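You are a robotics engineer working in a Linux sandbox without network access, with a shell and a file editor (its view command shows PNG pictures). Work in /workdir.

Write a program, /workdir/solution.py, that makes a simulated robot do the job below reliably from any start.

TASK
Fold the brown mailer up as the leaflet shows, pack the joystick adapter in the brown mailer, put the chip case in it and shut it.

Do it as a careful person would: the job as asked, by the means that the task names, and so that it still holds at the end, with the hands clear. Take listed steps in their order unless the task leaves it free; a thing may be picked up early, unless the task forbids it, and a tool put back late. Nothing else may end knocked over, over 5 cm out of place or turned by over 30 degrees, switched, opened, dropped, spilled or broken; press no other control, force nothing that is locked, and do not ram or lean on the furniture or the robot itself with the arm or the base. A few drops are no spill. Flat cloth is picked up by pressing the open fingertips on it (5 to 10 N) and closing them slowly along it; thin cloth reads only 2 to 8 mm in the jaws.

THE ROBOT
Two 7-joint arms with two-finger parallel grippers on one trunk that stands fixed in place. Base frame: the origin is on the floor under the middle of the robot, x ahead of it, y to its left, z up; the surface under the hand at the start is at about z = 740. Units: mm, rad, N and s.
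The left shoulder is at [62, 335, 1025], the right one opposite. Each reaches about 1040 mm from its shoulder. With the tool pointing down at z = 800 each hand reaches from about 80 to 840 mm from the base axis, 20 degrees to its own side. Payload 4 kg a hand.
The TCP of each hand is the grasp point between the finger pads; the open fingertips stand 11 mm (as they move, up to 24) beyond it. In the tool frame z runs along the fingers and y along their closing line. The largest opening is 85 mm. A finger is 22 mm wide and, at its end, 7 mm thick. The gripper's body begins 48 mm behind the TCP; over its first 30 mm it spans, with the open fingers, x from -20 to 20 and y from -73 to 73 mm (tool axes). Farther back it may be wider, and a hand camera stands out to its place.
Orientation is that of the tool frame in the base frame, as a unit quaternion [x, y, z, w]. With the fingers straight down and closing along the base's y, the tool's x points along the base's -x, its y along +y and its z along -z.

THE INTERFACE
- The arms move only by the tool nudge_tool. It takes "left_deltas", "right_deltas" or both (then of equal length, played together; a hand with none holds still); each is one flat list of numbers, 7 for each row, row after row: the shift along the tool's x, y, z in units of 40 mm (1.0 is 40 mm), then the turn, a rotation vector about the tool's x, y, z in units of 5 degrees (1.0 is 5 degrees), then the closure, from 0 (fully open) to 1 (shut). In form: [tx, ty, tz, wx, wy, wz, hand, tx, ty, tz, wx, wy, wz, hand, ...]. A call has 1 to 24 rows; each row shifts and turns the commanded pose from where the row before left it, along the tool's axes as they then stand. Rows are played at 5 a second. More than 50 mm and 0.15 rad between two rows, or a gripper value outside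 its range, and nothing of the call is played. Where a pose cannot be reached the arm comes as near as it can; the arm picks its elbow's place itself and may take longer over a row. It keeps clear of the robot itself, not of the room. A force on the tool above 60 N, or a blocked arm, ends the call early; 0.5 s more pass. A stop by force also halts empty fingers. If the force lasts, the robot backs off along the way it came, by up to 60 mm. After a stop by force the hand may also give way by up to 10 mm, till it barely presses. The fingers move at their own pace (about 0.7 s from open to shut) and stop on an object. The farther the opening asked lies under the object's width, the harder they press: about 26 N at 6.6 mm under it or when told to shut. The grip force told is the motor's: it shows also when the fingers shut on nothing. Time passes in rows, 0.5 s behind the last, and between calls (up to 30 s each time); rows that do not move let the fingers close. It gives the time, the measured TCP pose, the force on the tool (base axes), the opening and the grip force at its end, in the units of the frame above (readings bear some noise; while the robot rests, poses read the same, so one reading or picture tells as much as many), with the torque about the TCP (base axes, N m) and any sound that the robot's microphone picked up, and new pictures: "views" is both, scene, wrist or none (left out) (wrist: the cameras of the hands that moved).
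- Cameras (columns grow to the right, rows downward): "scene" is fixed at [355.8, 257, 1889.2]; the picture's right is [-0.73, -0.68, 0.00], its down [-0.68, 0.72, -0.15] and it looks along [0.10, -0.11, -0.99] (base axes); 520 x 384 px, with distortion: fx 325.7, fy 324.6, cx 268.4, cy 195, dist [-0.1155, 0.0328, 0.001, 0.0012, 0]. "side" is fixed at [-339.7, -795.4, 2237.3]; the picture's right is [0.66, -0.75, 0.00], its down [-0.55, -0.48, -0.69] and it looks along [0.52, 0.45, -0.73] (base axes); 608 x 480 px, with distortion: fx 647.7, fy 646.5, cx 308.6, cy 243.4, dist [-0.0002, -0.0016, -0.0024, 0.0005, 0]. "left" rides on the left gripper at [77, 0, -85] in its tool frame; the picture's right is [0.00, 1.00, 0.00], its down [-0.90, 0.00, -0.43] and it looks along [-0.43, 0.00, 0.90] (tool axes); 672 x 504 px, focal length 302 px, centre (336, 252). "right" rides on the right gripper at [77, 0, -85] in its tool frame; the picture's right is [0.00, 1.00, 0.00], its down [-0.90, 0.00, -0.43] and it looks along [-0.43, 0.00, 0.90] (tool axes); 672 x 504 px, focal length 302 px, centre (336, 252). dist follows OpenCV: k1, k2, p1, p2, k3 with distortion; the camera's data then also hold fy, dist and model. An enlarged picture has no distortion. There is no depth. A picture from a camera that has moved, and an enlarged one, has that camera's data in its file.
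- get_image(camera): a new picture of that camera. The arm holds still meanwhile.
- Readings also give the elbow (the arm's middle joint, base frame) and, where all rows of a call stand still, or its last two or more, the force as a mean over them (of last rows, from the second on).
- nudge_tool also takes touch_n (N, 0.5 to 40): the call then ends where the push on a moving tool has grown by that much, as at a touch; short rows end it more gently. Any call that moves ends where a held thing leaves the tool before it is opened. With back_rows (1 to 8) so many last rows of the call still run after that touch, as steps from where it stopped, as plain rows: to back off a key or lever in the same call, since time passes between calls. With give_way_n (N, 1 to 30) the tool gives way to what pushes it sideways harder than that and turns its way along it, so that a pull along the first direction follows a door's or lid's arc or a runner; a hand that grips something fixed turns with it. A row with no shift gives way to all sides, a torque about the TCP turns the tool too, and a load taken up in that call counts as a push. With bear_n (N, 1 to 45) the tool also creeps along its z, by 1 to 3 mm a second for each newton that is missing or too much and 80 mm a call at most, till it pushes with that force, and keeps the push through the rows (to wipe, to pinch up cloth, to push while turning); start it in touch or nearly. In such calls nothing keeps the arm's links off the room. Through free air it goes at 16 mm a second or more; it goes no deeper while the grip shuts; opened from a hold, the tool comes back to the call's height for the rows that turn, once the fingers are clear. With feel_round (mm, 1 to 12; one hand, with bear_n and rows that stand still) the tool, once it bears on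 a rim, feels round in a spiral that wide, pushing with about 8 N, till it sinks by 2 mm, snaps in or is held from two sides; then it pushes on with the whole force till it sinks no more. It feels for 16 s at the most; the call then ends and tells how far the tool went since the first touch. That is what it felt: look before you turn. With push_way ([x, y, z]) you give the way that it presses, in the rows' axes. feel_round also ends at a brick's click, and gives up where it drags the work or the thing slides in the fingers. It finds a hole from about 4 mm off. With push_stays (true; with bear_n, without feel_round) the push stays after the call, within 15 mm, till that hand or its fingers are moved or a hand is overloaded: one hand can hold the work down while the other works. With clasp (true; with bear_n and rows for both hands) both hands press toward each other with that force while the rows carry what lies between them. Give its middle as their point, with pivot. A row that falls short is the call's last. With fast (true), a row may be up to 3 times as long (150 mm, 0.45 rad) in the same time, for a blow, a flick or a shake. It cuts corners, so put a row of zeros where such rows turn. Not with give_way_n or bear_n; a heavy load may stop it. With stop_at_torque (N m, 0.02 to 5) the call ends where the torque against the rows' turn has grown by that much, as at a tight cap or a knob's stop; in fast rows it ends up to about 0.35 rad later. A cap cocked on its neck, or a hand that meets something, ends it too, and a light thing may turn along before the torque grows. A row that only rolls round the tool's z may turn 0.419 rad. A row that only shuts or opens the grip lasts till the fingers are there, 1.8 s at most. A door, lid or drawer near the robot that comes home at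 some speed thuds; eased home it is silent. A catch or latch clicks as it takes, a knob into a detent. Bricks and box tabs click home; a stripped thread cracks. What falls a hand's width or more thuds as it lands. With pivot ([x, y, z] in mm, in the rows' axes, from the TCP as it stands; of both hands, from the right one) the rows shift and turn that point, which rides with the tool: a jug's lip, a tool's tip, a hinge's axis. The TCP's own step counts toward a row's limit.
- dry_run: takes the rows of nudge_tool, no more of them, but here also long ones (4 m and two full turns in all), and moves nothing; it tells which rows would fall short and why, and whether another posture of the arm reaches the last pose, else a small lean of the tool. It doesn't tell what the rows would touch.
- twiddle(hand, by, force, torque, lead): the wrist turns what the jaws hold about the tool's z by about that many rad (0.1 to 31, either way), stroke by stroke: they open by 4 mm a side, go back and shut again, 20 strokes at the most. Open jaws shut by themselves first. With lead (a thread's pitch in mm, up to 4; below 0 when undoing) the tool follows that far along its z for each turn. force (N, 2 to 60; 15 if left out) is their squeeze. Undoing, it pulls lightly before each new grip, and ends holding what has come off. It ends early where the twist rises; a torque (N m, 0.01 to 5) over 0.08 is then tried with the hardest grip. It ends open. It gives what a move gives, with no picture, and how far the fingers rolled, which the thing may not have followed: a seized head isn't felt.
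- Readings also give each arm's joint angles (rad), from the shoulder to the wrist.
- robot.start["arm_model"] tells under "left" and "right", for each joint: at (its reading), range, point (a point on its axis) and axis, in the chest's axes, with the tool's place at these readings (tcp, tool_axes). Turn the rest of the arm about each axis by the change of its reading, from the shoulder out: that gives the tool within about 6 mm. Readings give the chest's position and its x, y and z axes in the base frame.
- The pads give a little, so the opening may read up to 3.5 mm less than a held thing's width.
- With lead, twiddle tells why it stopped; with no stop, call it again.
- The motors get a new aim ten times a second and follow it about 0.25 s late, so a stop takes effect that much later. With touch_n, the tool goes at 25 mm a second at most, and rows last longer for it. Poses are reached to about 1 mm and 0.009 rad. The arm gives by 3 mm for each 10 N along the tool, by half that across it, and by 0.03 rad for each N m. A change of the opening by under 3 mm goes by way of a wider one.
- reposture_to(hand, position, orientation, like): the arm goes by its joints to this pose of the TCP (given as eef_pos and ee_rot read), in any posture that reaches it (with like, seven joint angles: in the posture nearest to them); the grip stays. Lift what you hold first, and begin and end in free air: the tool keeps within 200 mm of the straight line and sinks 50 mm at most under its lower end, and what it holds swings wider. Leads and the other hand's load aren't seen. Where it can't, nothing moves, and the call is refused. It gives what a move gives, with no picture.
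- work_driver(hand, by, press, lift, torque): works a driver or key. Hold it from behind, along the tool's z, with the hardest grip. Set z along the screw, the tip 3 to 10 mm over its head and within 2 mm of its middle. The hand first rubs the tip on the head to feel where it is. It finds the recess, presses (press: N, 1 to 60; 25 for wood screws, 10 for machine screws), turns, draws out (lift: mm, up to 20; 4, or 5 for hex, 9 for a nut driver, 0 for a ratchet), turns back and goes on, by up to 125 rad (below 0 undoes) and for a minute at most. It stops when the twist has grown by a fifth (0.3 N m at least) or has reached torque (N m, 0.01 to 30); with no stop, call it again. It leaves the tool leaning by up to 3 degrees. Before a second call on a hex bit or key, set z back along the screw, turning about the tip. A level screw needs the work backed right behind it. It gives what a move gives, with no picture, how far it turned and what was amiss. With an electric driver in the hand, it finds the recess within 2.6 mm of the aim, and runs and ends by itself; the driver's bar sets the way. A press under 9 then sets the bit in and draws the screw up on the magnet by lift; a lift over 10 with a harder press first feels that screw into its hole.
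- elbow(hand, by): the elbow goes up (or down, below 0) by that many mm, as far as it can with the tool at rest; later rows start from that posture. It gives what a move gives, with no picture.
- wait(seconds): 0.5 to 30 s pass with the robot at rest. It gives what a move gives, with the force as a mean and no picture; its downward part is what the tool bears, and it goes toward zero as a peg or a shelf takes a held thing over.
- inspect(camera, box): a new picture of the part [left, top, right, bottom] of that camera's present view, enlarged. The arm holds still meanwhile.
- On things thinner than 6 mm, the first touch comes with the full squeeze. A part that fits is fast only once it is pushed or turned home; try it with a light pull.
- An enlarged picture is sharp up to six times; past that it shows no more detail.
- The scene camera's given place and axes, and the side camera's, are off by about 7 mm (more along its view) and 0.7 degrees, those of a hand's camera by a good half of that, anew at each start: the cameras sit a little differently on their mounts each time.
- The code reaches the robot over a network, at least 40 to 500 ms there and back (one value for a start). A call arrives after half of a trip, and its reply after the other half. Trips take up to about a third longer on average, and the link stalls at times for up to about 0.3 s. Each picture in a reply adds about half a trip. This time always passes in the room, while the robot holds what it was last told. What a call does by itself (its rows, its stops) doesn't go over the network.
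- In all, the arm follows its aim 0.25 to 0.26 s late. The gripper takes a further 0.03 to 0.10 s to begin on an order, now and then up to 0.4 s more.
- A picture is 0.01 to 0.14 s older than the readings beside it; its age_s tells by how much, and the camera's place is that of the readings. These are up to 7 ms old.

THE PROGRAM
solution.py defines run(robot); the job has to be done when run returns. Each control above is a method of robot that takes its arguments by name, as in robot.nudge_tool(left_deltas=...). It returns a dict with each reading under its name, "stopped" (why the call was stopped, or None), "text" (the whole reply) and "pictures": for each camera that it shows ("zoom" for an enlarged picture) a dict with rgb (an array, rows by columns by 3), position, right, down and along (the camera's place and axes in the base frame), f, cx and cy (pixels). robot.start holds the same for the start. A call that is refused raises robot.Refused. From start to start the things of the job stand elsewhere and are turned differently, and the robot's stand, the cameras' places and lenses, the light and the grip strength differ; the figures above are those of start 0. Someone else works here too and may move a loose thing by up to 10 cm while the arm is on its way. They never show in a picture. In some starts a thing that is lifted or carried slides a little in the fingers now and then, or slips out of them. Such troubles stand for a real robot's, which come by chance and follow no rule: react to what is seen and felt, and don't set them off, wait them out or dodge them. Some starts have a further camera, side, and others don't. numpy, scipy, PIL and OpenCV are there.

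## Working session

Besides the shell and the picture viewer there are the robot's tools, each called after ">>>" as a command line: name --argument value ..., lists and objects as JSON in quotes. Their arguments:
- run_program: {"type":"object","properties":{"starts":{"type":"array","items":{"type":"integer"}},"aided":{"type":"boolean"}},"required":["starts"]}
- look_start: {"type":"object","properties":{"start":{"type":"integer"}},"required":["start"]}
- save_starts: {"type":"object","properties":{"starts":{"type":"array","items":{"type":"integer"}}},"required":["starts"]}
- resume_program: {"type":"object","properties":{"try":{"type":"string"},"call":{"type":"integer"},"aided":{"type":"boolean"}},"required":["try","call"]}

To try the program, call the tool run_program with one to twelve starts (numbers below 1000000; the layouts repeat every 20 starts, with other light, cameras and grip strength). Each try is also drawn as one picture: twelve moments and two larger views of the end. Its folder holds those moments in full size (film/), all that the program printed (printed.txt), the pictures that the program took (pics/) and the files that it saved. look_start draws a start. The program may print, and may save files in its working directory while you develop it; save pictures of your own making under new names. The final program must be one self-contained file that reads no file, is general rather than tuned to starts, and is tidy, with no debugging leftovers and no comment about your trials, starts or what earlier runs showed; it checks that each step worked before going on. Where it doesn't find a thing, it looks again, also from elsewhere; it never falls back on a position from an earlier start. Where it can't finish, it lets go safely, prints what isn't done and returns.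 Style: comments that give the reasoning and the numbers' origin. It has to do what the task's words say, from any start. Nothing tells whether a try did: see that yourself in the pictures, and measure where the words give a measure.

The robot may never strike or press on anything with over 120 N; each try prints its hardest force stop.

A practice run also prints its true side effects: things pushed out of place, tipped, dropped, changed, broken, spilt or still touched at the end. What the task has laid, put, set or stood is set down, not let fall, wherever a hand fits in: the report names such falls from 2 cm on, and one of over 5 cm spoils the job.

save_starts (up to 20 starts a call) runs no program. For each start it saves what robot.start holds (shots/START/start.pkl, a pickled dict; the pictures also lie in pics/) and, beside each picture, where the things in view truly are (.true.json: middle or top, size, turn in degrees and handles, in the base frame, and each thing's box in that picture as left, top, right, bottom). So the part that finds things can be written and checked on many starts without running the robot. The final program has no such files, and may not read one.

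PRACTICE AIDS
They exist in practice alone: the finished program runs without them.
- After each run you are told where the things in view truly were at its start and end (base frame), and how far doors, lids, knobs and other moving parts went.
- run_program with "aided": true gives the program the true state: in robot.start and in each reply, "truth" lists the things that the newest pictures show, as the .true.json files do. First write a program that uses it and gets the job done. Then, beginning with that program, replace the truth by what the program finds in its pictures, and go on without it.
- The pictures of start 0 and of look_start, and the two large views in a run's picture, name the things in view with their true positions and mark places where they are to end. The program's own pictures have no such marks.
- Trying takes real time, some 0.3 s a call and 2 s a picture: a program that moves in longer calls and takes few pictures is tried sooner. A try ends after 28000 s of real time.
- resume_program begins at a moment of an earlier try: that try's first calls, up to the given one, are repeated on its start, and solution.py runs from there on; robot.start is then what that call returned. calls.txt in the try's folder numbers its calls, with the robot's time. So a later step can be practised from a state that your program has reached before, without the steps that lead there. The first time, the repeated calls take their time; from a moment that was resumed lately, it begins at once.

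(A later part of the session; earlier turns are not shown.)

>>> run_program --starts '[4,11,13,0,7,15]' --aided true

```text
start 4: the program ran to its end; ended at 827 s after 386 calls; force stops 0; side effects: none; picture: runs/047_start4/film.png
truly, at the start (base frame, mm): brown mailer middle [507.0, 218.0, 741.0], turned -101.0 degrees; joystick adapter middle [540.0, 497.0, 748.0], turned 127.0 degrees; brown mailer inside top [511.0, 217.0, 743.0], turned -101.0 degrees; chip case middle [657.0, -33.0, 748.0], turned 71.0 degrees; brown mailer left front ear middle [445.0, 348.0, 741.0], turned to -0.0 degrees (shut 90.0, open 0.0); brown mailer front wall middle [422.0, 235.0, 741.0], turned to 0.0 degrees (shut 90.0, open 0.0); teal club t-shirt middle [618.0, -507.0, 766.0]; brown mailer left outer wall middle [531.0, 340.0, 741.0], turned to -0.0 degrees (shut 90.0, open 0.0); brown mailer left wall top middle [538.0, 373.0, 741.0], turned to 0.0 degrees (shut 90.0, open 0.0); brown mailer right front ear middle [401.0, 122.0, 741.0], turned to -0.0 degrees (shut 90.0, open 0.0); brown mailer left inner wall middle [544.0, 406.0, 741.0], turned to 0.0 degrees (shut 90.0, open 0.0); brown mailer right outer wall middle [483.0, 97.0, 741.0], turned to -0.0 degrees (shut 90.0, open 0.0); brown mailer left back ear middle [613.0, 314.0, 741.0], turned to 0.0 degrees (shut 90.0, open 0.0); brown mailer back wall middle [593.0, 201.0, 741.0], turned to -0.0 degrees (shut 90.0, open 0.0); brown mailer right wall top middle [476.0, 63.0, 741.0], turned to 0.0 degrees (shut 90.0, open 0.0); brown mailer right inner wall middle [470.0, 31.0, 741.0], turned to 0.0 degrees (shut 90.0, open 0.0)
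truly, at the end (base frame, mm): brown mailer middle [466.0, -14.0, 741.0], turned 83.0 degrees; joystick adapter middle [470.0, 15.0, 751.0], turned 82.0 degrees; brown mailer inside top [462.0, -14.0, 743.0], turned 83.0 degrees; chip case middle [461.0, -43.0, 751.0], turned 83.0 degrees; brown mailer right lid wing middle [479.0, 67.0, 816.0], turned to 90.8 degrees (shut 90.0, open 0.0); brown mailer left lid wing middle [459.0, -95.0, 816.0], turned to 91.6 degrees (shut 90.0, open 0.0); brown mailer right wall top middle [477.0, 76.0, 803.0], turned to 81.3 degrees (shut 90.0, open 0.0); brown mailer left wall top middle [456.0, -104.0, 803.0], turned to 82.4 degrees (shut 90.0, open 0.0); brown mailer tuck flap middle [526.0, -21.0, 858.0], turned to 50.7 degrees (shut 90.0, open 0.0); brown mailer right front ear middle [508.0, 72.0, 770.0], turned to 89.5 degrees (shut 90.0, open 0.0); brown mailer left front ear middle [487.0, -107.0, 770.0], turned to 89.5 degrees (shut 90.0, open 0.0); brown mailer right outer wall middle [478.0, 79.0, 772.0], turned to 89.6 degrees (shut 90.0, open 0.0); brown mailer right inner wall middle [477.0, 72.0, 774.0], turned to 98.0 degrees (shut 90.0, open 0.0); brown mailer left outer wall middle [455.0, -107.0, 772.0], turned to 89.6 degrees (shut 90.0, open 0.0); brown mailer left inner wall middle [456.0, -100.0, 773.0], turned to 96.8 degrees (shut 90.0, open 0.0); brown mailer right back ear middle [446.0, 79.0, 770.0], turned to 89.5 degrees (shut 90.0, open 0.0)
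truly, parts that move: brown mailer left front ear turns from 90 (shut) to 0 (open) degrees: -0 at the start, -26.5 to 162.9 on the way, 89.5 at the end; brown mailer front wall turns from 90 (shut) to 0 (open) degrees: 0 at the start, 0 to 145.9 on the way, 90.6 at the end; brown mailer left outer wall turns from 90 (shut) to 0 (open) degrees: -0 at the start, -0 to 90.4 on the way, 89.6 at the end; brown mailer left wall top turns from 90 (shut) to 0 (open) degrees: 0 at the start, 0 to 99.1 on the way, 82.4 at the end; brown mailer right front ear turns from 90 (shut) to 0 (open) degrees: -0 at the start, -26.5 to 168.2 on the way, 89.5 at the end; brown mailer left inner wall turns from 90 (shut) to 0 (open) degrees: 0 at the start, 0 to 114.7 on the way, 96.8 at the end; brown mailer right outer wall turns from 90 (shut) to 0 (open) degrees: -0 at the start, -0 to 90.4 on the way, 89.6 at the end; brown mailer left back ear turns from 90 (shut) to 0 (open) degrees: 0 at the start, -51.4 to 165.8 on the way, 89.5 at the end
retry 15 shut the lid
retry 15 shut the lid
retry 15 shut the lid
Stopped: it did not work in four tries. Not done: shut the lid.

start 11: the program ran to its end; ended at 665 s after 322 calls; force stops 0; side effects: none; picture: runs/047_start11/film.png
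truly, at the start (base frame, mm): brown mailer middle [563.0, 175.0, 741.0], turned -88.0 degrees; joystick adapter middle [785.0, 424.0, 748.0], turned 94.0 degrees; brown mailer inside top [567.0, 175.0, 743.0], turned -88.0 degrees; chip case middle [609.0, -160.0, 748.0], turned -170.0 degrees; brown mailer left inner wall middle [557.0, 366.0, 741.0], turned to 0.0 degrees (shut 90.0, open 0.0); brown mailer left wall top middle [558.0, 333.0, 741.0], turned to 0.0 degrees (shut 90.0, open 0.0); brown mailer left front ear middle [474.0, 287.0, 741.0], turned to -0.0 degrees (shut 90.0, open 0.0); brown mailer left outer wall middle [559.0, 299.0, 741.0], turned to -0.0 degrees (shut 90.0, open 0.0); teal club t-shirt middle [718.0, -557.0, 766.0]; brown mailer left back ear middle [645.0, 292.0, 741.0], turned to 0.0 degrees (shut 90.0, open 0.0); brown mailer front wall middle [476.0, 173.0, 741.0], turned to 0.0 degrees (shut 90.0, open 0.0); brown mailer left lid wing middle [733.0, 284.0, 741.0], turned to 0.0 degrees (shut 90.0, open 0.0); brown mailer back wall middle [650.0, 178.0, 741.0], turned to -0.0 degrees (shut 90.0, open 0.0)
truly, at the end (base frame, mm): brown mailer middle [499.0, -130.0, 741.0], turned 90.0 degrees; joystick adapter middle [501.0, -102.0, 751.0], turned 89.0 degrees; brown mailer inside top [495.0, -130.0, 743.0], turned 90.0 degrees; chip case middle [501.0, -160.0, 751.0], turned 90.0 degrees; brown mailer tuck flap middle [436.0, -130.0, 929.0], turned to 55.3 degrees (shut 90.0, open 0.0); brown mailer lid middle [430.0, -130.0, 856.0], turned to -14.6 degrees (shut 90.0, open 0.0); brown mailer left lid wing middle [431.0, -234.0, 857.0], turned to 1.0 degrees (shut 90.0, open 0.0); brown mailer left wall top middle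 [499.0, -220.0, 803.0], turned to 81.9 degrees (shut 90.0, open 0.0); brown mailer right lid wing middle [452.0, -50.0, 862.0], turned to 95.2 degrees (shut 90.0, open 0.0); brown mailer front wall middle [555.0, -130.0, 772.0], turned to 90.0 degrees (shut 90.0, open 0.0); brown mailer left front ear middle [530.0, -220.0, 771.0], turned to 89.5 degrees (shut 90.0, open 0.0); brown mailer left inner wall middle [499.0, -216.0, 773.0], turned to 97.3 degrees (shut 90.0, open 0.0); brown mailer left outer wall middle [499.0, -223.0, 772.0], turned to 89.6 degrees (shut 90.0, open 0.0); brown mailer right wall top middle [499.0, -40.0, 803.0], turned to 81.3 degrees (shut 90.0, open 0.0); brown mailer left back ear middle [468.0, -220.0, 770.0], turned to 89.5 degrees (shut 90.0, open 0.0); brown mailer back wall middle [443.0, -130.0, 772.0], turned to 91.0 degrees (shut 90.0, open 0.0)
truly, parts that move: brown mailer left inner wall turns from 90 (shut) to 0 (open) degrees: 0 at the start, 0 to 112.9 on the way, 97.3 at the end; brown mailer left wall top turns from 90 (shut) to 0 (open) degrees: 0 at the start, 0 to 99 on the way, 81.9 at the end; brown mailer left front ear turns from 90 (shut) to 0 (open) degrees: -0 at the start, -20.6 to 163.4 on the way, 89.5 at the end; brown mailer left outer wall turns from 90 (shut) to 0 (open) degrees: -0 at the start, -0 to 90.4 on the way, 89.6 at the end; brown mailer left back ear turns from 90 (shut) to 0 (open) degrees: 0 at the start, -52.2 to 159.9 on the way, 89.5 at the end; brown mailer front wall turns from 90 (shut) to 0 (open) degrees: 0 at the start, 0 to 143.8 on the way, 90 at the end; brown mailer left lid wing turns from 90 (shut) to 0 (open) degrees: 0 at the start, 0 to 1.3 on the way, 1 at the end;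 brown mailer back wall turns from 90 (shut) to 0 (open) degrees: -0 at the start, -0 to 153 on the way, 91 at the end
retry 13 fold in the left wing
retry 13 fold in the left wing
retry 13 fold in the left wing
Stopped: it did not work in four tries. Not done: fold in the left wing; fold in the right wing; shut the lid.

start 13: the program ran to its end; ended at 672 s after 355 calls; force stops 0; side effects: none; picture: runs/047_start13/film.png
truly, at the start (base frame, mm): brown mailer middle [469.0, 41.0, 741.0], turned 33.0 degrees; joystick adapter middle [519.0, 412.0, 748.0], turned 4.0 degrees; brown mailer inside top [466.0, 45.0, 743.0], turned 33.0 degrees; chip case middle [474.0, -206.0, 748.0], turned -108.0 degrees; brown mailer left front ear middle [419.0, -93.0, 741.0], turned to -0.0 degrees (shut 90.0, open 0.0); brown mailer front wall middle [516.0, -31.0, 741.0], turned to 0.0 degrees (shut 90.0, open 0.0); brown mailer right lid wing middle [461.0, 243.0, 741.0], turned to 0.0 degrees (shut 90.0, open 0.0); brown mailer right back ear middle [518.0, 176.0, 741.0], turned to 0.0 degrees (shut 90.0, open 0.0); brown mailer lid middle [374.0, 186.0, 741.0], turned to -0.0 degrees (shut 90.0, open 0.0); brown mailer left outer wall middle [365.0, -27.0, 741.0], turned to -0.0 degrees (shut 90.0, open 0.0); brown mailer tuck flap middle [329.0, 254.0, 741.0], turned to -0.0 degrees (shut 90.0, open 0.0); brown mailer right front ear middle [612.0, 33.0, 741.0], turned to -0.0 degrees (shut 90.0, open 0.0); brown mailer left wall top middle [337.0, -45.0, 741.0], turned to 0.0 degrees (shut 90.0, open 0.0); brown mailer back wall middle [421.0, 114.0, 741.0], turned to -0.0 degrees (shut 90.0, open 0.0); brown mailer left inner wall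 middle [309.0, -63.0, 741.0], turned to 0.0 degrees (shut 90.0, open 0.0); brown mailer right wall top middle [601.0, 128.0, 741.0], turned to 0.0 degrees (shut 90.0, open 0.0)
truly, at the end (base frame, mm): brown mailer middle [455.0, -11.0, 741.0], turned 90.0 degrees; joystick adapter middle [457.0, 18.0, 751.0], turned 90.0 degrees; brown mailer inside top [451.0, -11.0, 743.0], turned 90.0 degrees; chip case middle [456.0, -40.0, 751.0], turned -90.0 degrees; brown mailer left wall top middle [455.0, -101.0, 803.0], turned to 80.9 degrees (shut 90.0, open 0.0); brown mailer right wall top middle [455.0, 79.0, 803.0], turned to 82.2 degrees (shut 90.0, open 0.0); brown mailer left front ear middle [487.0, -101.0, 771.0], turned to 89.5 degrees (shut 90.0, open 0.0); brown mailer right front ear middle [487.0, 79.0, 771.0], turned to 89.5 degrees (shut 90.0, open 0.0); brown mailer left outer wall middle [455.0, -104.0, 772.0], turned to 89.6 degrees (shut 90.0, open 0.0); brown mailer right outer wall middle [455.0, 83.0, 772.0], turned to 89.6 degrees (shut 90.0, open 0.0); brown mailer left inner wall middle [455.0, -97.0, 774.0], turned to 98.3 degrees (shut 90.0, open 0.0); brown mailer left lid wing middle [454.0, -92.0, 778.0], turned to 91.5 degrees (shut 90.0, open 0.0); brown mailer right inner wall middle [455.0, 76.0, 773.0], turned to 97.1 degrees (shut 90.0, open 0.0); brown mailer right lid wing middle [455.0, 71.0, 778.0], turned to 91.3 degrees (shut 90.0, open 0.0); brown mailer left back ear middle [424.0, -101.0, 770.0], turned to 89.5 degrees (shut 90.0, open 0.0); brown mailer right back ear middle [424.0, 79.0, 770.0], turned to 89.5 degrees (shut 90.0, open 0.0)
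truly, parts that move: brown mailer left front ear turns from 90 (shut) to 0 (open) degrees: -0 at the start, -29.3 to 161.7 on the way, 89.5 at the end; brown mailer front wall turns from 90 (shut) to 0 (open) degrees: 0 at the start, 0 to 147.3 on the way, 89.1 at the end; brown mailer right lid wing turns from 90 (shut) to 0 (open) degrees: 0 at the start, -6.3 to 163.6 on the way, 91.3 at the end; brown mailer right back ear turns from 90 (shut) to 0 (open) degrees: 0 at the start, -50.7 to 162.3 on the way, 89.5 at the end; brown mailer lid turns from 90 (shut) to 0 (open) degrees: -0 at the start, -28.1 to 91.2 on the way, 91.2 at the end; brown mailer left outer wall turns from 90 (shut) to 0 (open) degrees: -0 at the start, -0 to 90.5 on the way, 89.6 at the end; brown mailer tuck flap turns from 90 (shut) to 0 (open) degrees: -0 at the start, -0 to 114.5 on the way, 88.4 at the end; brown mailer right front ear turns from 90 (shut) to 0 (open) degrees: -0 at the start, -29.3 to 162.9 on the way, 89.5 at the end
The mailer is folded, packed and shut.

start 0: the program ran to its end; ended at 1004 s after 429 calls; force stops 0; side effects: none; picture: runs/047_start0/film.png
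truly, at the start (base frame, mm): brown mailer middle [528.0, 219.0, 741.0], turned -35.0 degrees; joystick adapter middle [461.0, 457.0, 748.0], turned 143.0 degrees; brown mailer inside top [531.0, 222.0, 743.0], turned -35.0 degrees; chip case middle [545.0, -115.0, 748.0], turned 120.0 degrees; teal club t-shirt middle [668.0, -507.0, 766.0]; brown mailer left lid wing middle [543.0, 420.0, 741.0], turned to 0.0 degrees (shut 90.0, open 0.0); brown mailer left back ear middle [484.0, 355.0, 741.0], turned to 0.0 degrees (shut 90.0, open 0.0); brown mailer left inner wall middle [372.0, 329.0, 741.0], turned to 0.0 degrees (shut 90.0, open 0.0); brown mailer left wall top middle [399.0, 310.0, 741.0], turned to 0.0 degrees (shut 90.0, open 0.0); brown mailer left outer wall middle [427.0, 290.0, 741.0], turned to -0.0 degrees (shut 90.0, open 0.0); brown mailer lid middle [628.0, 360.0, 741.0], turned to -0.0 degrees (shut 90.0, open 0.0); brown mailer back wall middle [578.0, 290.0, 741.0], turned to -0.0 degrees (shut 90.0, open 0.0); brown mailer tuck flap middle [675.0, 426.0, 741.0], turned to -0.0 degrees (shut 90.0, open 0.0); brown mailer left front ear middle [385.0, 215.0, 741.0], turned to -0.0 degrees (shut 90.0, open 0.0); brown mailer right lid wing middle [713.0, 300.0, 741.0], turned to 0.0 degrees (shut 90.0, open 0.0); brown mailer front wall middle [478.0, 148.0, 741.0], turned to 0.0 degrees (shut 90.0, open 0.0)
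truly, at the end (base frame, mm): brown mailer middle [451.0, -14.0, 741.0], turned 84.0 degrees; joystick adapter middle [457.0, 17.0, 751.0], turned 83.0 degrees; brown mailer inside top [447.0, -14.0, 743.0], turned 84.0 degrees; chip case middle [448.0, -47.0, 751.0], turned 83.0 degrees; brown mailer left lid wing middle [445.0, -96.0, 816.0], turned to 90.1 degrees (shut 90.0, open 0.0); brown mailer right lid wing middle [463.0, 67.0, 816.0], turned to 91.4 degrees (shut 90.0, open 0.0); brown mailer left wall top middle [441.0, -104.0, 803.0], turned to 82.4 degrees (shut 90.0, open 0.0); brown mailer right wall top middle [461.0, 76.0, 803.0], turned to 84.6 degrees (shut 90.0, open 0.0); brown mailer tuck flap middle [511.0, -21.0, 857.0], turned to 52.7 degrees (shut 90.0, open 0.0); brown mailer left front ear middle [473.0, -107.0, 771.0], turned to 89.5 degrees (shut 90.0, open 0.0); brown mailer right front ear middle [494.0, 72.0, 771.0], turned to 89.5 degrees (shut 90.0, open 0.0); brown mailer left outer wall middle [441.0, -107.0, 772.0], turned to 89.6 degrees (shut 90.0, open 0.0); brown mailer right outer wall middle [462.0, 79.0, 772.0], turned to 89.6 degrees (shut 90.0, open 0.0); brown mailer left inner wall middle [442.0, -100.0, 773.0], turned to 96.9 degrees (shut 90.0, open 0.0); brown mailer right inner wall middle [461.0, 72.0, 773.0], turned to 94.7 degrees (shut 90.0, open 0.0); brown mailer right back ear middle [431.0, 79.0, 770.0], turned to 89.5 degrees (shut 90.0, open 0.0)
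truly, parts that move: brown mailer left lid wing turns from 90 (shut) to 0 (open) degrees: 0 at the start, 0 to 160.2 on the way, 90.1 at the end; brown mailer left back ear turns from 90 (shut) to 0 (open) degrees: 0 at the start, -50 to 159.1 on the way, 89.5 at the end; brown mailer left inner wall turns from 90 (shut) to 0 (open) degrees: 0 at the start, 0 to 109.5 on the way, 96.9 at the end; brown mailer left wall top turns from 90 (shut) to 0 (open) degrees: 0 at the start, 0 to 98.6 on the way, 82.4 at the end; brown mailer left outer wall turns from 90 (shut) to 0 (open) degrees: -0 at the start, -0 to 90.4 on the way, 89.6 at the end; brown mailer lid turns from 90 (shut) to 0 (open) degrees: -0 at the start, -28.4 to 86.8 on the way, 53.9 at the end; brown mailer back wall turns from 90 (shut) to 0 (open) degrees: -0 at the start, -0 to 152.4 on the way, 91 at the end; brown mailer tuck flap turns from 90 (shut) to 0 (open) degrees: -0 at the start, -0 to 109.5 on the way, 52.7 at the end
retry 15 shut the lid
retry 15 shut the lid
retry 15 shut the lid
Stopped: it did not work in four tries. Not done: shut the lid.

start 7: the program ran to its end; ended at 124 s after 84 calls; force stops 0; side effects: none; picture: runs/047_start7/film.png
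truly, at the start (base frame, mm): brown mailer middle [513.0, 213.0, 741.0], turned -61.0 degrees; joystick adapter middle [478.0, 489.0, 748.0], turned -122.0 degrees; brown mailer inside top [517.0, 215.0, 743.0], turned -61.0 degrees; chip case middle [627.0, -94.0, 748.0], turned 8.0 degrees; teal club t-shirt middle [668.0, -507.0, 766.0]; brown mailer left inner wall middle [422.0, 381.0, 741.0], turned to 0.0 degrees (shut 90.0, open 0.0); brown mailer left wall top middle [438.0, 352.0, 741.0], turned to 0.0 degrees (shut 90.0, open 0.0); brown mailer left outer wall middle [454.0, 322.0, 741.0], turned to -0.0 degrees (shut 90.0, open 0.0); brown mailer left back ear middle [533.0, 355.0, 741.0], turned to 0.0 degrees (shut 90.0, open 0.0); brown mailer left front ear middle [383.0, 273.0, 741.0], turned to -0.0 degrees (shut 90.0, open 0.0); brown mailer left lid wing middle [615.0, 388.0, 741.0], turned to 0.0 degrees (shut 90.0, open 0.0); brown mailer back wall middle [590.0, 255.0, 741.0], turned to -0.0 degrees (shut 90.0, open 0.0); brown mailer lid middle [665.0, 296.0, 741.0], turned to -0.0 degrees (shut 90.0, open 0.0); brown mailer front wall middle [437.0, 172.0, 741.0], turned to 0.0 degrees (shut 90.0, open 0.0)
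truly, at the end (base frame, mm): brown mailer middle [513.0, 213.0, 741.0], turned -61.0 degrees; joystick adapter middle [478.0, 489.0, 748.0], turned -122.0 degrees; brown mailer inside top [517.0, 215.0, 743.0], turned -61.0 degrees; chip case middle [416.0, -365.0, 748.0], turned -90.0 degrees; brown mailer front wall middle [437.0, 172.0, 741.0], turned to 0.0 degrees (shut 90.0, open 0.0); brown mailer back wall middle [590.0, 255.0, 741.0], turned to -0.0 degrees (shut 90.0, open 0.0); brown mailer right outer wall middle [572.0, 104.0, 741.0], turned to -0.0 degrees (shut 90.0, open 0.0); brown mailer right front ear middle [493.0, 71.0, 741.0], turned to -0.0 degrees (shut 90.0, open 0.0); brown mailer left outer wall middle [454.0, 322.0, 741.0], turned to -0.0 degrees (shut 90.0, open 0.0); brown mailer left front ear middle [383.0, 273.0, 741.0], turned to -0.0 degrees (shut 90.0, open 0.0); brown mailer right wall top middle [589.0, 75.0, 741.0], turned to 0.0 degrees (shut 90.0, open 0.0); brown mailer right back ear middle [643.0, 153.0, 741.0], turned to 0.0 degrees (shut 90.0, open 0.0); brown mailer left back ear middle [533.0, 355.0, 741.0], turned to 0.0 degrees (shut 90.0, open 0.0); brown mailer left wall top middle [438.0, 352.0, 741.0], turned to 0.0 degrees (shut 90.0, open 0.0); brown mailer right inner wall middle [605.0, 45.0, 741.0], turned to 0.0 degrees (shut 90.0, open 0.0); brown mailer lid middle [665.0, 296.0, 741.0], turned to -0.0 degrees (shut 90.0, open 0.0)
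truly, parts that move: brown mailer left inner wall turns from 90 (shut) to 0 (open) degrees: 0 at the start, 0 to 0 on the way, 0 at the end; brown mailer left wall top turns from 90 (shut) to 0 (open) degrees: 0 at the start, 0 to 0 on the way, 0 at the end; brown mailer left outer wall turns from 90 (shut) to 0 (open) degrees: -0 at the start, -0 to -0 on the way, -0 at the end; brown mailer left back ear turns from 90 (shut) to 0 (open) degrees: 0 at the start, 0 to 0 on the way, 0 at the end; brown mailer left front ear turns from 90 (shut) to 0 (open) degrees: -0 at the start, -0 to -0 on the way, -0 at the end; brown mailer left lid wing turns from 90 (shut) to 0 (open) degrees: 0 at the start, 0 to 0 on the way, 0 at the end; brown mailer back wall turns from 90 (shut) to 0 (open) degrees: -0 at the start, -0 to -0 on the way, -0 at the end; brown mailer lid turns from 90 (shut) to 0 (open) degrees: -0 at the start, -0 to -0 on the way, -0 at the end
Trying again: the blank is not under the hands
retry 2 bring the blank to the work place
Trying again: the blank is not under the hands
retry 2 bring the blank to the work place
Trying again: the blank is not under the hands
retry 2 bring the blank to the work place
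Trying again: the blank is not under the hands
Stopped: it did not work in four tries. Not done: bring the blank to the work place; fold up the back wall; fold up the front wall; fold in the left ears; fold in the right ears; stand the back wall upright; roll and lock the right side wall; roll and lock the left side wall; pack the joystick adapter; pack the chip case; fold the tuck flap; fold in the left wing; fold in the right wing; shut the lid.

start 15: the program ran to its end; ended at 741 s after 337 calls; force stops 0; side effects: none; picture: runs/047_start15/film.png
truly, at the start (base frame, mm): brown mailer middle [380.0, 136.0, 741.0], turned -113.0 degrees; joystick adapter middle [553.0, 405.0, 748.0], turned 142.0 degrees; brown mailer inside top [383.0, 135.0, 743.0], turned -113.0 degrees; chip case middle [325.0, -147.0, 748.0], turned 144.0 degrees; brown mailer right lid wing middle [497.0, -28.0, 741.0], turned to 0.0 degrees (shut 90.0, open 0.0); brown mailer right back ear middle [412.0, -3.0, 741.0], turned to 0.0 degrees (shut 90.0, open 0.0); brown mailer lid middle [538.0, 68.0, 741.0], turned to -0.0 degrees (shut 90.0, open 0.0); brown mailer back wall middle [459.0, 102.0, 741.0], turned to -0.0 degrees (shut 90.0, open 0.0); brown mailer right outer wall middle [330.0, 23.0, 741.0], turned to -0.0 degrees (shut 90.0, open 0.0); brown mailer left inner wall middle [456.0, 312.0, 741.0], turned to 0.0 degrees (shut 90.0, open 0.0); brown mailer right wall top middle [317.0, -8.0, 741.0], turned to 0.0 degrees (shut 90.0, open 0.0); brown mailer right inner wall middle [303.0, -39.0, 741.0], turned to 0.0 degrees (shut 90.0, open 0.0); brown mailer left wall top middle [443.0, 281.0, 741.0], turned to 0.0 degrees (shut 90.0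, open 0.0); brown mailer tuck flap middle [613.0, 35.0, 741.0], turned to -0.0 degrees (shut 90.0, open 0.0); brown mailer left outer wall middle [429.0, 250.0, 741.0], turned to -0.0 degrees (shut 90.0, open 0.0); brown mailer left back ear middle [504.0, 208.0, 741.0], turned to 0.0 degrees (shut 90.0, open 0.0)
truly, at the end (base frame, mm): brown mailer middle [455.0, -11.0, 741.0], turned 90.0 degrees; joystick adapter middle [457.0, 18.0, 751.0], turned 89.0 degrees; brown mailer inside top [451.0, -11.0, 743.0], turned 90.0 degrees; chip case middle [454.0, -39.0, 751.0], turned 89.0 degrees; brown mailer left wall top middle [455.0, -101.0, 803.0], turned to 81.2 degrees (shut 90.0, open 0.0); brown mailer right wall top middle [455.0, 79.0, 803.0], turned to 80.5 degrees (shut 90.0, open 0.0); brown mailer left front ear middle [487.0, -101.0, 771.0], turned to 89.5 degrees (shut 90.0, open 0.0); brown mailer right front ear middle [487.0, 79.0, 771.0], turned to 89.5 degrees (shut 90.0, open 0.0); brown mailer left outer wall middle [455.0, -105.0, 772.0], turned to 89.6 degrees (shut 90.0, open 0.0); brown mailer right outer wall middle [455.0, 82.0, 772.0], turned to 89.6 degrees (shut 90.0, open 0.0); brown mailer left inner wall middle [455.0, -98.0, 774.0], turned to 98.0 degrees (shut 90.0, open 0.0); brown mailer left lid wing middle [454.0, -94.0, 778.0], turned to 89.0 degrees (shut 90.0, open 0.0); brown mailer right inner wall middle [455.0, 75.0, 774.0], turned to 98.7 degrees (shut 90.0, open 0.0); brown mailer right lid wing middle [455.0, 71.0, 778.0], turned to 89.0 degrees (shut 90.0, open 0.0); brown mailer left back ear middle [424.0, -101.0, 770.0], turned to 89.5 degrees (shut 90.0, open 0.0); brown mailer right back ear middle [425.0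, 79.0, 770.0], turned to 89.5 degrees (shut 90.0, open 0.0)
truly, parts that move: brown mailer right lid wing turns from 90 (shut) to 0 (open) degrees: 0 at the start, -2.4 to 158.8 on the way, 89 at the end; brown mailer right back ear turns from 90 (shut) to 0 (open) degrees: 0 at the start, -53.7 to 165.1 on the way, 89.5 at the end; brown mailer lid turns from 90 (shut) to 0 (open) degrees: -0 at the start, -29.8 to 91.2 on the way, 91.2 at the end; brown mailer back wall turns from 90 (shut) to 0 (open) degrees: -0 at the start, -0 to 153.4 on the way, 91.2 at the end; brown mailer right outer wall turns from 90 (shut) to 0 (open) degrees: -0 at the start, -0 to 90.4 on the way, 89.6 at the end; brown mailer left inner wall turns from 90 (shut) to 0 (open) degrees: 0 at the start, 0 to 114.4 on the way, 98 at the end; brown mailer right wall top turns from 90 (shut) to 0 (open) degrees: 0 at the start, 0 to 98.8 on the way, 80.5 at the end; brown mailer right inner wall turns from 90 (shut) to 0 (open) degrees: 0 at the start, 0 to 117 on the way, 98.7 at the end
The mailer is folded, packed and shut.
```

```bash
cd /workdir; grep -hE "^(@|==|  mounts|Try)" runs/047_start4/log.txt | cut -c1-170 | sed 's/ try 0//'
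```

```text
== 0 find the blank and the things to pack #0 0s
  mounts {'left': array([ 0.5, -1.1, -3. , -0. , -0. , -0. ]), 'right': array([0., 0., 0., 0., 0., 0.]), 'scene': array([ -0.3,   3.5, -19. ,   0.8,  -0.1,  -0.1])} 0.96 
@1 joys tol12 546,485,107 ([540.0, 497.0, 748.0], 127.0, 0)
@2 chip tol12 653,-33,70 ([657.0, -33.0, 748.0], 71.0, 0)
== 1 clear the work place #1 2s
@3 chip tol12 660,-33,72 ([657.0, -33.0, 748.0], 71.0, 0)
@4 chip tol12 371,-364,90 ([368.0, -365.0, 748.0], 90.0, 0)
== 2 bring the blank to the work place #9 26s
@5 509,220,-100.6 s0.49 cpu1.1 err[-2.7  1.4] 0.4 fr=0/0 ba=0/-0 li=0/-0 tu=0/-0
@6 488,-18,-179.9 s0.61 cpu0.7 err[-2.3  7.7] 0.1 fr=0/0 ba=0/-0 li=0/0 tu=0
  mounts {'left': array([ 4.5, -3.4, -3.9, -0. ,  0.5, -0.2]), 'right': array([2.1, 4.4, 4. , 0.3, 0.1, 0.3]), 'scene': array([ -0.3,   3.5, -19. ,   0.8,  -0.1,  -0.1])}
== 3 fold up the back wall #35 70s
@7 489,-10,-179.7 s0.77 cpu0.7 err[-0.7 -0.5] 0.3 fr=0/0 ba=93/91 li=-4/-1 tu=8/8
== 4 fold up the front wall #61 141s
@8 490,-12,-179.9 s0.64 cpu1.9 err[-0.7  0.4] 0.1 fr=86/87 ba=84/82 li=-2/-1 tu=8/12
== 5 fold in the left ears #82 195s
@9 481,-57,89.7 s0.76 cpu0.4 err[0.6 0.1] -0.3 fr=90/89 ba=82/82 li=0/-1 tu=5
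@10 481,-57,89.8 s0.75 cpu0.8 err[ 0.6 -0.1] -0.2 fr=90/90 ba=78/78 li=0/-1 tu=7 e++=88/85 e+-=88/89
== 6 fold in the right ears #104 243s
@11 479,-10,90.0 s0.89 cpu0.4 err[-1.8  1.3] -0.0 fr=89/90 ba=78/78 li=-2/-1 tu=12
@12 479,-10,90.2 s0.91 cpu1.0 err[-0.6  1.4] 0.2 fr=90/90 ba=78/78 li=-2/-1 tu=12 e-+=88/88 e--=88/88
== 7 stand the back wall upright #127 294s
@13 479,-10,90.0 s0.95 cpu0.7 err[-0.6  1.3] 0.0 fr=90/90 ba=89/90 li=1/-0 tu=11
== 8 roll and lock the right side wall #134 306s
@14 479,-7,89.6 s0.90 cpu1.4 err[1.7 2.3] -0.4 fr=88/90 ba=89/89 li=-0/-1 tu=10 o-=90/90 t-=82/82 i-=98/97
== 9 roll and lock the left side wall #152 345s
@15 481,-131,89.7 s0.69 cpu0.3 err[ 0.7 -1.1] -0.3 fr=90/90 ba=89/89 li=0/-1 tu=9
@16 481,-132,89.7 s0.68 cpu1.4 err[-1.2 -0.1] -0.3 fr=90/90 ba=89/89 li=1/-1 tu=8 o+=90 t+=82/81 i+=98/98
== 10 pack the joystick adapter #182 406s
@17 joys tol12 540,496,127 ([540.0, 497.0, 748.0], 127.0, 0)
@18 joys tol12 536,333,127 ([538.0, 334.0, 748.0], 127.0, 0)
@19 481,-132,89.9 s0.70 cpu0.4 err[-0.6 -0. ] -0.1 fr=89/90 ba=89/89 li=-1/-2 tu=8/11 e--=78/90
== 11 pack the chip case #204 452s
@20 chip tol12 364,-365,90 ([368.0, -365.0, 748.0], 90.0, 0)
@21 480,-132,90.0 s0.96 cpu0.4 err[-0.6  1.3] 0.0 fr=90/90 ba=88 li=-1/-2 tu=10/11
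== 12 fold the tuck flap #217 477s
@22 480,-131,89.6 s0.69 cpu0.5 err[-1.6 -0.3] -0.4 fr=89/90 ba=88/89 li=-1/-2 tu=8
@23 480,-131,89.7 s0.59 cpu2.7 err[-1.5 -0.5] -0.3 fr=89/90 ba=88/89 li=1/-1 tu=55
== 13 fold in the left wing #244 524s
@24 480,-130,89.6 s0.62 cpu2.6 err[-1.4 -0.4] -0.4 fr=90/90 ba=91/91 li=-3/-3 tu=53 w+=88
== 14 fold in the right wing #254 546s
@25 478,-7,89.8 s0.96 cpu0.3 err[-0.2  1.4] -0.2 fr=90/90 ba=89/91 li=-1/-3 tu=54
@26 478,-8,90.1 s0.98 cpu0.7 err[-0.3  1.3] 0.1 fr=90/90 ba=92/91 li=-5/-3 tu=55 w-=88
== 15 shut the lid #275 589s
@27 477,-8,90.5 s0.97 cpu0.4 err[0.1 1.6] 0.5 fr=89/90 ba=91 li=-3/-3 tu=55/56
@28 470,-10,87.0 s0.96 cpu1.4 err[-0.4  1.5] 0.0 fr=88/90 ba=93 li=52/54 tu=47/46
== 15 shut the lid try 1 #304 650s
@29 471,-10,87.1 s0.97 cpu0.4 err[-0.5  1.2] 0.1 fr=90/90 ba=92 li=52/54 tu=47/46
@30 470,-11,86.7 s0.98 cpu1.9 err[-0.   1.6] -0.3 fr=91/90 ba=92 li=53/54 tu=54/52
== 15 shut the lid try 2 #332 707s
@31 471,-10,86.8 s0.98 cpu0.4 err[0.5 1.3] -0.2 fr=90/90 ba=92 li=53/54 tu=54/52 w+=99/91
@32 466,-13,84.1 s0.98 cpu1.4 err[-0.4  1.1] 0.1 fr=89/91 ba=93 li=52/54 tu=51/49 e+-=81/90
== 15 shut the lid try 3 #358 764s
@33 467,-13,84.3 s0.97 cpu0.4 err[-0.4  0.4] 0.3 fr=91/91 ba=92 li=53/54 tu=51/49 e+-=81/90 w+=100/91
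@34 465,-14,83.2 s0.98 cpu1.6 err[-0.1  0.6] 0.2 fr=90/91 ba=92 li=53/54 tu=53/51 e+-=81/90 w+=101/91
```

```bash
cd /workdir && awk '/^== 15 .* try 0/,/^== 15 .* try 1/' runs/047_start4/log.txt | grep -v watch | cut -c1-170; echo; awk '/^== 15 .* try 0/,/^== 15 .* try 1/' runs/047_start13/log.txt | grep -v watch | cut -c1-170;  echo; awk '/^== 15 .* try 0/,/^== 15 .* try 1/' runs/047_start0/log.txt | grep -v watch | cut -c1-170
```

```text
== 15 shut the lid try 0 #275 589s
#276 let_go 595s l [188.4 -69.3 128.5] d[-1.6  0.7 -1.5] e0 F[-0.3  0.3 -1.3] w0.0 ey138   
@27 477,-8,90.5 s0.97 cpu0.4 err[0.1 1.6] 0.5 fr=89/90 ba=91 li=-3/-3 tu=55/56
#282 ~shut_lid 602s l [161.2 -40.9 112.4] d[1.  0.4 0. ] e0 F[-0.2  0.7 -0.6] w49.7 ey115   
#283 ~shut_lid 604s l [127.   -6.1  93.2] d[-0.4 -0.2  0. ] e0 F[0.2 0.3 0.8] w49.7 ey93   
#284 ~shut_lid 605s l [122.5  -0.3  89. ] d[ 0.5 -0.3  0.5] e0 F[-0.7 -0.2  0. ] w49.7 ey91   
#285 shut_lid 607s l [96.3  0.  61.3] d[-0.7  0.   6.6] e1 F[ 1.3  2.8 13.4] w51.1 ey73   
#286 press 608s l [96.2 -0.3 61.2] d[-0.8 -0.3  8.3] e1 F[ 1.1  3.6 18.2] w51.2 ey75   
#287 ~shut_lid 614s r [-26.9  63.1 222.9] d[ 3.1 -1.6 -1.1] e0 F[0.1 0.3 1.1] w85.0 ey-300   
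#288 shut_lid 618s r [-31.4 -23.6 152.1] d[-1.4  1.8  1.2] e1 F[-0.6  1.9  1.7] w85.0 ey-233   
#290 move 622s r [-29.4 -24.5 104.3] d[ 0.6 -2.3  1.1] e0 F[-1.5 -2.   3.8] w33.4 ey-283   
#290 shut_lid 622s r [-29.4 -24.5 104.3] d[ 0.6 -2.3  1.1] e0 F[-1.5 -2.   3.8] w33.4 ey-283   
#291 shut_lid 624s r [-30.1 -32.1  86.1] d[-0.1 -1.9  0.4] e0 F[-1.4 -3.5  2.3] w33.5 ey-262   
#292 shut_lid 628s r [-29.  -56.5  56.8] d[ 1.  -0.8  7.3] e0 F[-1.1  2.  12. ] w71.6 ey-280   
#293 press 629s r [-29.  -56.5  56.6] d[ 1.  -0.8  5.2] e0 F[-1.   0.4  9.9] w71.1 ey-280   
#294 press 630s r [-29.  -56.4  56.8] d[ 1.  -0.7  4.2] e0 F[-0.9  1.6 10. ] w71.1 ey-280   
#295 press 631s r [-29.  -56.3  56.9] d[ 1.  -0.6  3.1] e0 F[-1.1  1.3  7.8] w71.0 ey-280   
#296 shut_lid 638s l [97.2 -2.4 61.3]  F[ 0.8 -0.5  3.4] w50.3 ey77   
#296 shut_lid 638s r [-29.  -56.3  57. ]  F[-0.9  0.8  7.3] w71.0 ey-279   
#297 shut_lid 639s r [-30.6 -56.8 124.5] d[-0.6 -1.1  0.7] e0 F[ 0.2  1.1 -0.6] w70.1 ey-286   
#297 shut_lid 639s l [97.1 -1.9 88.4] d[ 0.1 -1.9  5.5] e1 F[-0.2  0.3 -0.9] w50.0 ey79   
#298 ~lid 642s l [143.6 -36.9 114.8] d[ 0.1 -1.  -0.2] e0 F[ 0.7 -0.2 -0.1] w0.0 ey107   
#299 ~lid 643s l [190.1 -69.1 131.5] d[0.1 0.9 1.5] e0 F[ 0.9  0.5 -0.3] w0.0 ey135   
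@28 470,-10,87.0 s0.96 cpu1.4 err[-0.4  1.5] 0.0 fr=88/90 ba=93 li=52/54 tu=47/46
== 15 shut the lid try 1 #304 650s

== 15 shut the lid try 0 #325 615s
#326 let_go 619s l [189.3 -69.  129.9] d[-0.7  1.  -0.1] e0 F[ 0.1 -0.3 -1.6] w0.1 ey184   
@32 453,-9,90.0 s0.93 cpu0.4 err[0.6 1.6] 0.0 fr=90/90 ba=90 li=-2/-3 tu=54/56
#332 ~shut_lid 626s l [162.2 -40.7 113. ] d[ 0.6 -0.8 -0.3] e0 F[0.3 0.2 0.9] w50.2 ey157   
#333 ~shut_lid 628s l [133.3 -10.6  97.1] d[-0.   0.8  0.5] e0 F[-0.3 -0.5 -0.2] w50.2 ey141   
#334 ~shut_lid 629s l [121.7   0.9  89. ] d[-0.3  0.9  0.5] e0 F[ 0.7  0.3 -0.4] w50.2 ey130   
#335 shut_lid 631s l [96.2 -0.8 60.6] d[-0.8 -0.8  5.9] e1 F[ 2.1  1.3 12.8] w51.1 ey113   
#336 press 632s l [96.1 -1.  60.6] d[-0.9 -1.   8. ] e1 F[ 1.7  2.6 14.6] w51.6 ey113   
#337 press 633s l [96.1 -1.1 60.5] d[-0.9 -1.1  9.2] e1 F[ 2.   2.2 17.9] w51.6 ey114   
#338 ~shut_lid 637s r [-28.9  64.5 225.1] d[ 1.1 -0.6  1.2] e0 F[-0.2 -0.8 -0.9] w84.8 ey-255   
#339 shut_lid 641s r [-30.6 -24.7 151. ] d[-0.6  0.6  0.1] e0 F[-0.4  0.7  1.3] w85.0 ey-127   
#340 shut_lid 644s r [-30.1 -26.2 105.2] d[-0.1 -3.9  2. ] e1 F[ 0.1 -3.5  3.4] w33.2 ey-240   
#341 shut_lid 646s r [-30.3 -33.2  87.9] d[-0.3 -3.1  2.2] e0 F[-1.  -5.6  3.7] w33.9 ey-231   
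#342 shut_lid 650s r [-29.6 -56.6  50.6] d[ 0.4 -0.9  1.1] e0 F[-0.3 -0.1  2.8] w70.4 ey-231   
#343 press 650s r [-29.6 -56.7  50.4] d[ 0.4 -1.   2.6] e0 F[-0.7  0.1  5.3] w70.9 ey-231   
#344 press 652s r [-29.6 -56.7  50.3] d[ 0.4 -1.   3.2] e1 F[-1.   0.2  7.5] w71.2 ey-229   
#345 shut_lid 658s l [96.2 -1.5 60.2]  F[ 1.3  1.7 16.7] w51.6 ey113   
#345 shut_lid 658s r [-29.6 -56.8  50.3]  F[-1.   0.2  7.8] w71.2 ey-229   
#347 move 660s r [-29.7 -56.1 116.1] d[ 0.3 -0.4 -1. ] e0 F[-0.2 -0.1 -1.4] w69.9 ey-237   
#347 move 660s l [97.2  0.1 81.3] d[0.2 0.1 0.1] e0 F[-1.1  0.4 -0.1] w50.3 ey121   
#347 shut_lid 660s r [-29.7 -56.1 116.1] d[ 0.3 -0.4 -1. ] e0 F[-0.2 -0.1 -1.4] w69.9 ey-237   
#347 shut_lid 660s l [97.2  0.1 81.3] d[0.2 0.1 0.1] e0 F[-1.1  0.4 -0.1] w50.3 ey121   
#348 ~lid 662s l [136.3 -30.  111.9] d[ 0.5 -0.9 -0.6] e0 F[ 1.  -0.4  0.6] w0.1 ey148   
#349 ~lid 664s l [174.6 -58.1 125.8] d[0.1 0.2 0.8] e0 F[ 0.8 -0.6 -0.3] w0.1 ey172   
#350 ~lid 665s l [189.6 -69.3 129.5] d[-0.4  0.7 -0.5] e0 F[ 0.1 -0.   0.3] w0.1 ey186   
@33 453,-10,89.7 s0.94 cpu1.1 err[1.2 1.6] -0.3 fr=89/89 ba=92 li=84/91 tu=89/88
The mailer is folded, packed and shut.

== 15 shut the lid try 0 #311 734s
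#312 let_go 739s l [189.4 -70.5 127.1] d[-0.6 -0.5 -2.9] e0 F[ 0.   0.  -0.3] w0.3 ey191   
@29 480,-6,89.7 s0.88 cpu0.4 err[0.  0.3] -0.3 fr=88/88 ba=90 li=-2/-2 tu=56/57 e+-=78/90
#318 ~shut_lid 748s l [167.9 -46.8 117.3] d[ 0.5 -0.5  2.6] e0 F[-0.4  0.6 -0.2] w50.3 ey173   
#319 ~shut_lid 750s l [139.8 -17.5  98.7] d[ 0.8 -0.1 -0.6] e0 F[-0.1  0.5  0.4] w50.3 ey152   
#320 ~shut_lid 752s l [122.4  -0.2  88.3] d[ 0.4 -0.2 -0.2] e0 F[ 0.1 -0.9 -0.2] w50.3 ey140   
#321 shut_lid 754s l [94.9  0.5 61.9] d[-2.1  0.5  7.2] e1 F[ 0.3  3.6 16.5] w50.3 ey128   
#323 move 760s r [-31.2  64.3 220.1] d[-1.2  0.1 -4. ] e1 F[ 0.2 -0.1 -0.3] w84.9 ey-251   
#323 ~shut_lid 760s r [-31.2  64.3 220.1] d[-1.2  0.1 -4. ] e1 F[ 0.2 -0.1 -0.3] w84.9 ey-251   
#324 shut_lid 764s r [-27.8 -23.6 151.6] d[2.2 1.8 0.6] e0 F[0.7 1.3 0.9] w85.0 ey-142   
#325 shut_lid 768s r [-30.4 -23.8 105.9] d[-0.4 -1.5  2.7] e0 F[ 0.2 -1.3  2. ] w32.9 ey-244   
#326 shut_lid 770s r [-30.7 -29.1  83.6] d[-0.7  1.  -2. ] e0 F[-0.6 -1.1  2.4] w32.9 ey-225   
#327 shut_lid 774s r [-30.8 -55.9  56.5] d[-0.8 -0.1  7.1] e1 F[-0.3  0.9 15. ] w72.7 ey-232   
#328 press 775s r [-30.8 -55.5  56.5] d[-0.8  0.2  3.9] e1 F[1.  0.  9.7] w71.8 ey-232   
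#329 press 777s r [-30.9 -55.5  56.8] d[-0.9  0.2  3.1] e0 F[-1.   1.8  8.4] w71.8 ey-233   
#330 press 778s r [-30.8 -55.6  56.8] d[-0.8  0.1  2.5] e0 F[-1.1  1.1  8.1] w71.8 ey-233   
#331 shut_lid 785s l [96.8 -1.6 60.3]  F[ 0.  -0.   0.1] w50.1 ey125   
#331 shut_lid 785s r [-30.8 -55.6  56.7]  F[-0.6  1.1  9. ] w71.8 ey-233   
#332 shut_lid 787s r [-31.5 -55.9 121.2] d[-1.5 -0.2 -3.1] e0 F[ 0.1  0.2 -0.6] w70.7 ey-236   
#332 shut_lid 787s l [96.3 -1.1 89.6] d[-0.7 -1.1  4.9] e1 F[ 0.6 -0.2 -0.9] w50.1 ey132   
#333 ~lid 790s l [136.4 -29.7 112.6] d[1.  0.2 0.1] e0 F[ 0.7 -0.4 -1.2] w0.0 ey158   
#334 ~lid 792s l [175.7 -58.9 126.3] d[ 1.3 -0.4  1.3] e0 F[0.5 0.3 0.2] w0.0 ey184   
#335 ~lid 793s l [188.3 -69.6 130.7] d[-1.7  0.4  0.7] e0 F[-0.3  0.6 -0.2] w0.0 ey192   
@30 461,-10,88.7 s0.83 cpu1.8 err[-0.1  1.7] -0.3 fr=64/88 ba=92 li=53/54 tu=46/44 e+-=79/90 e--=78/90
== 15 shut the lid try 1 #340 803s
```

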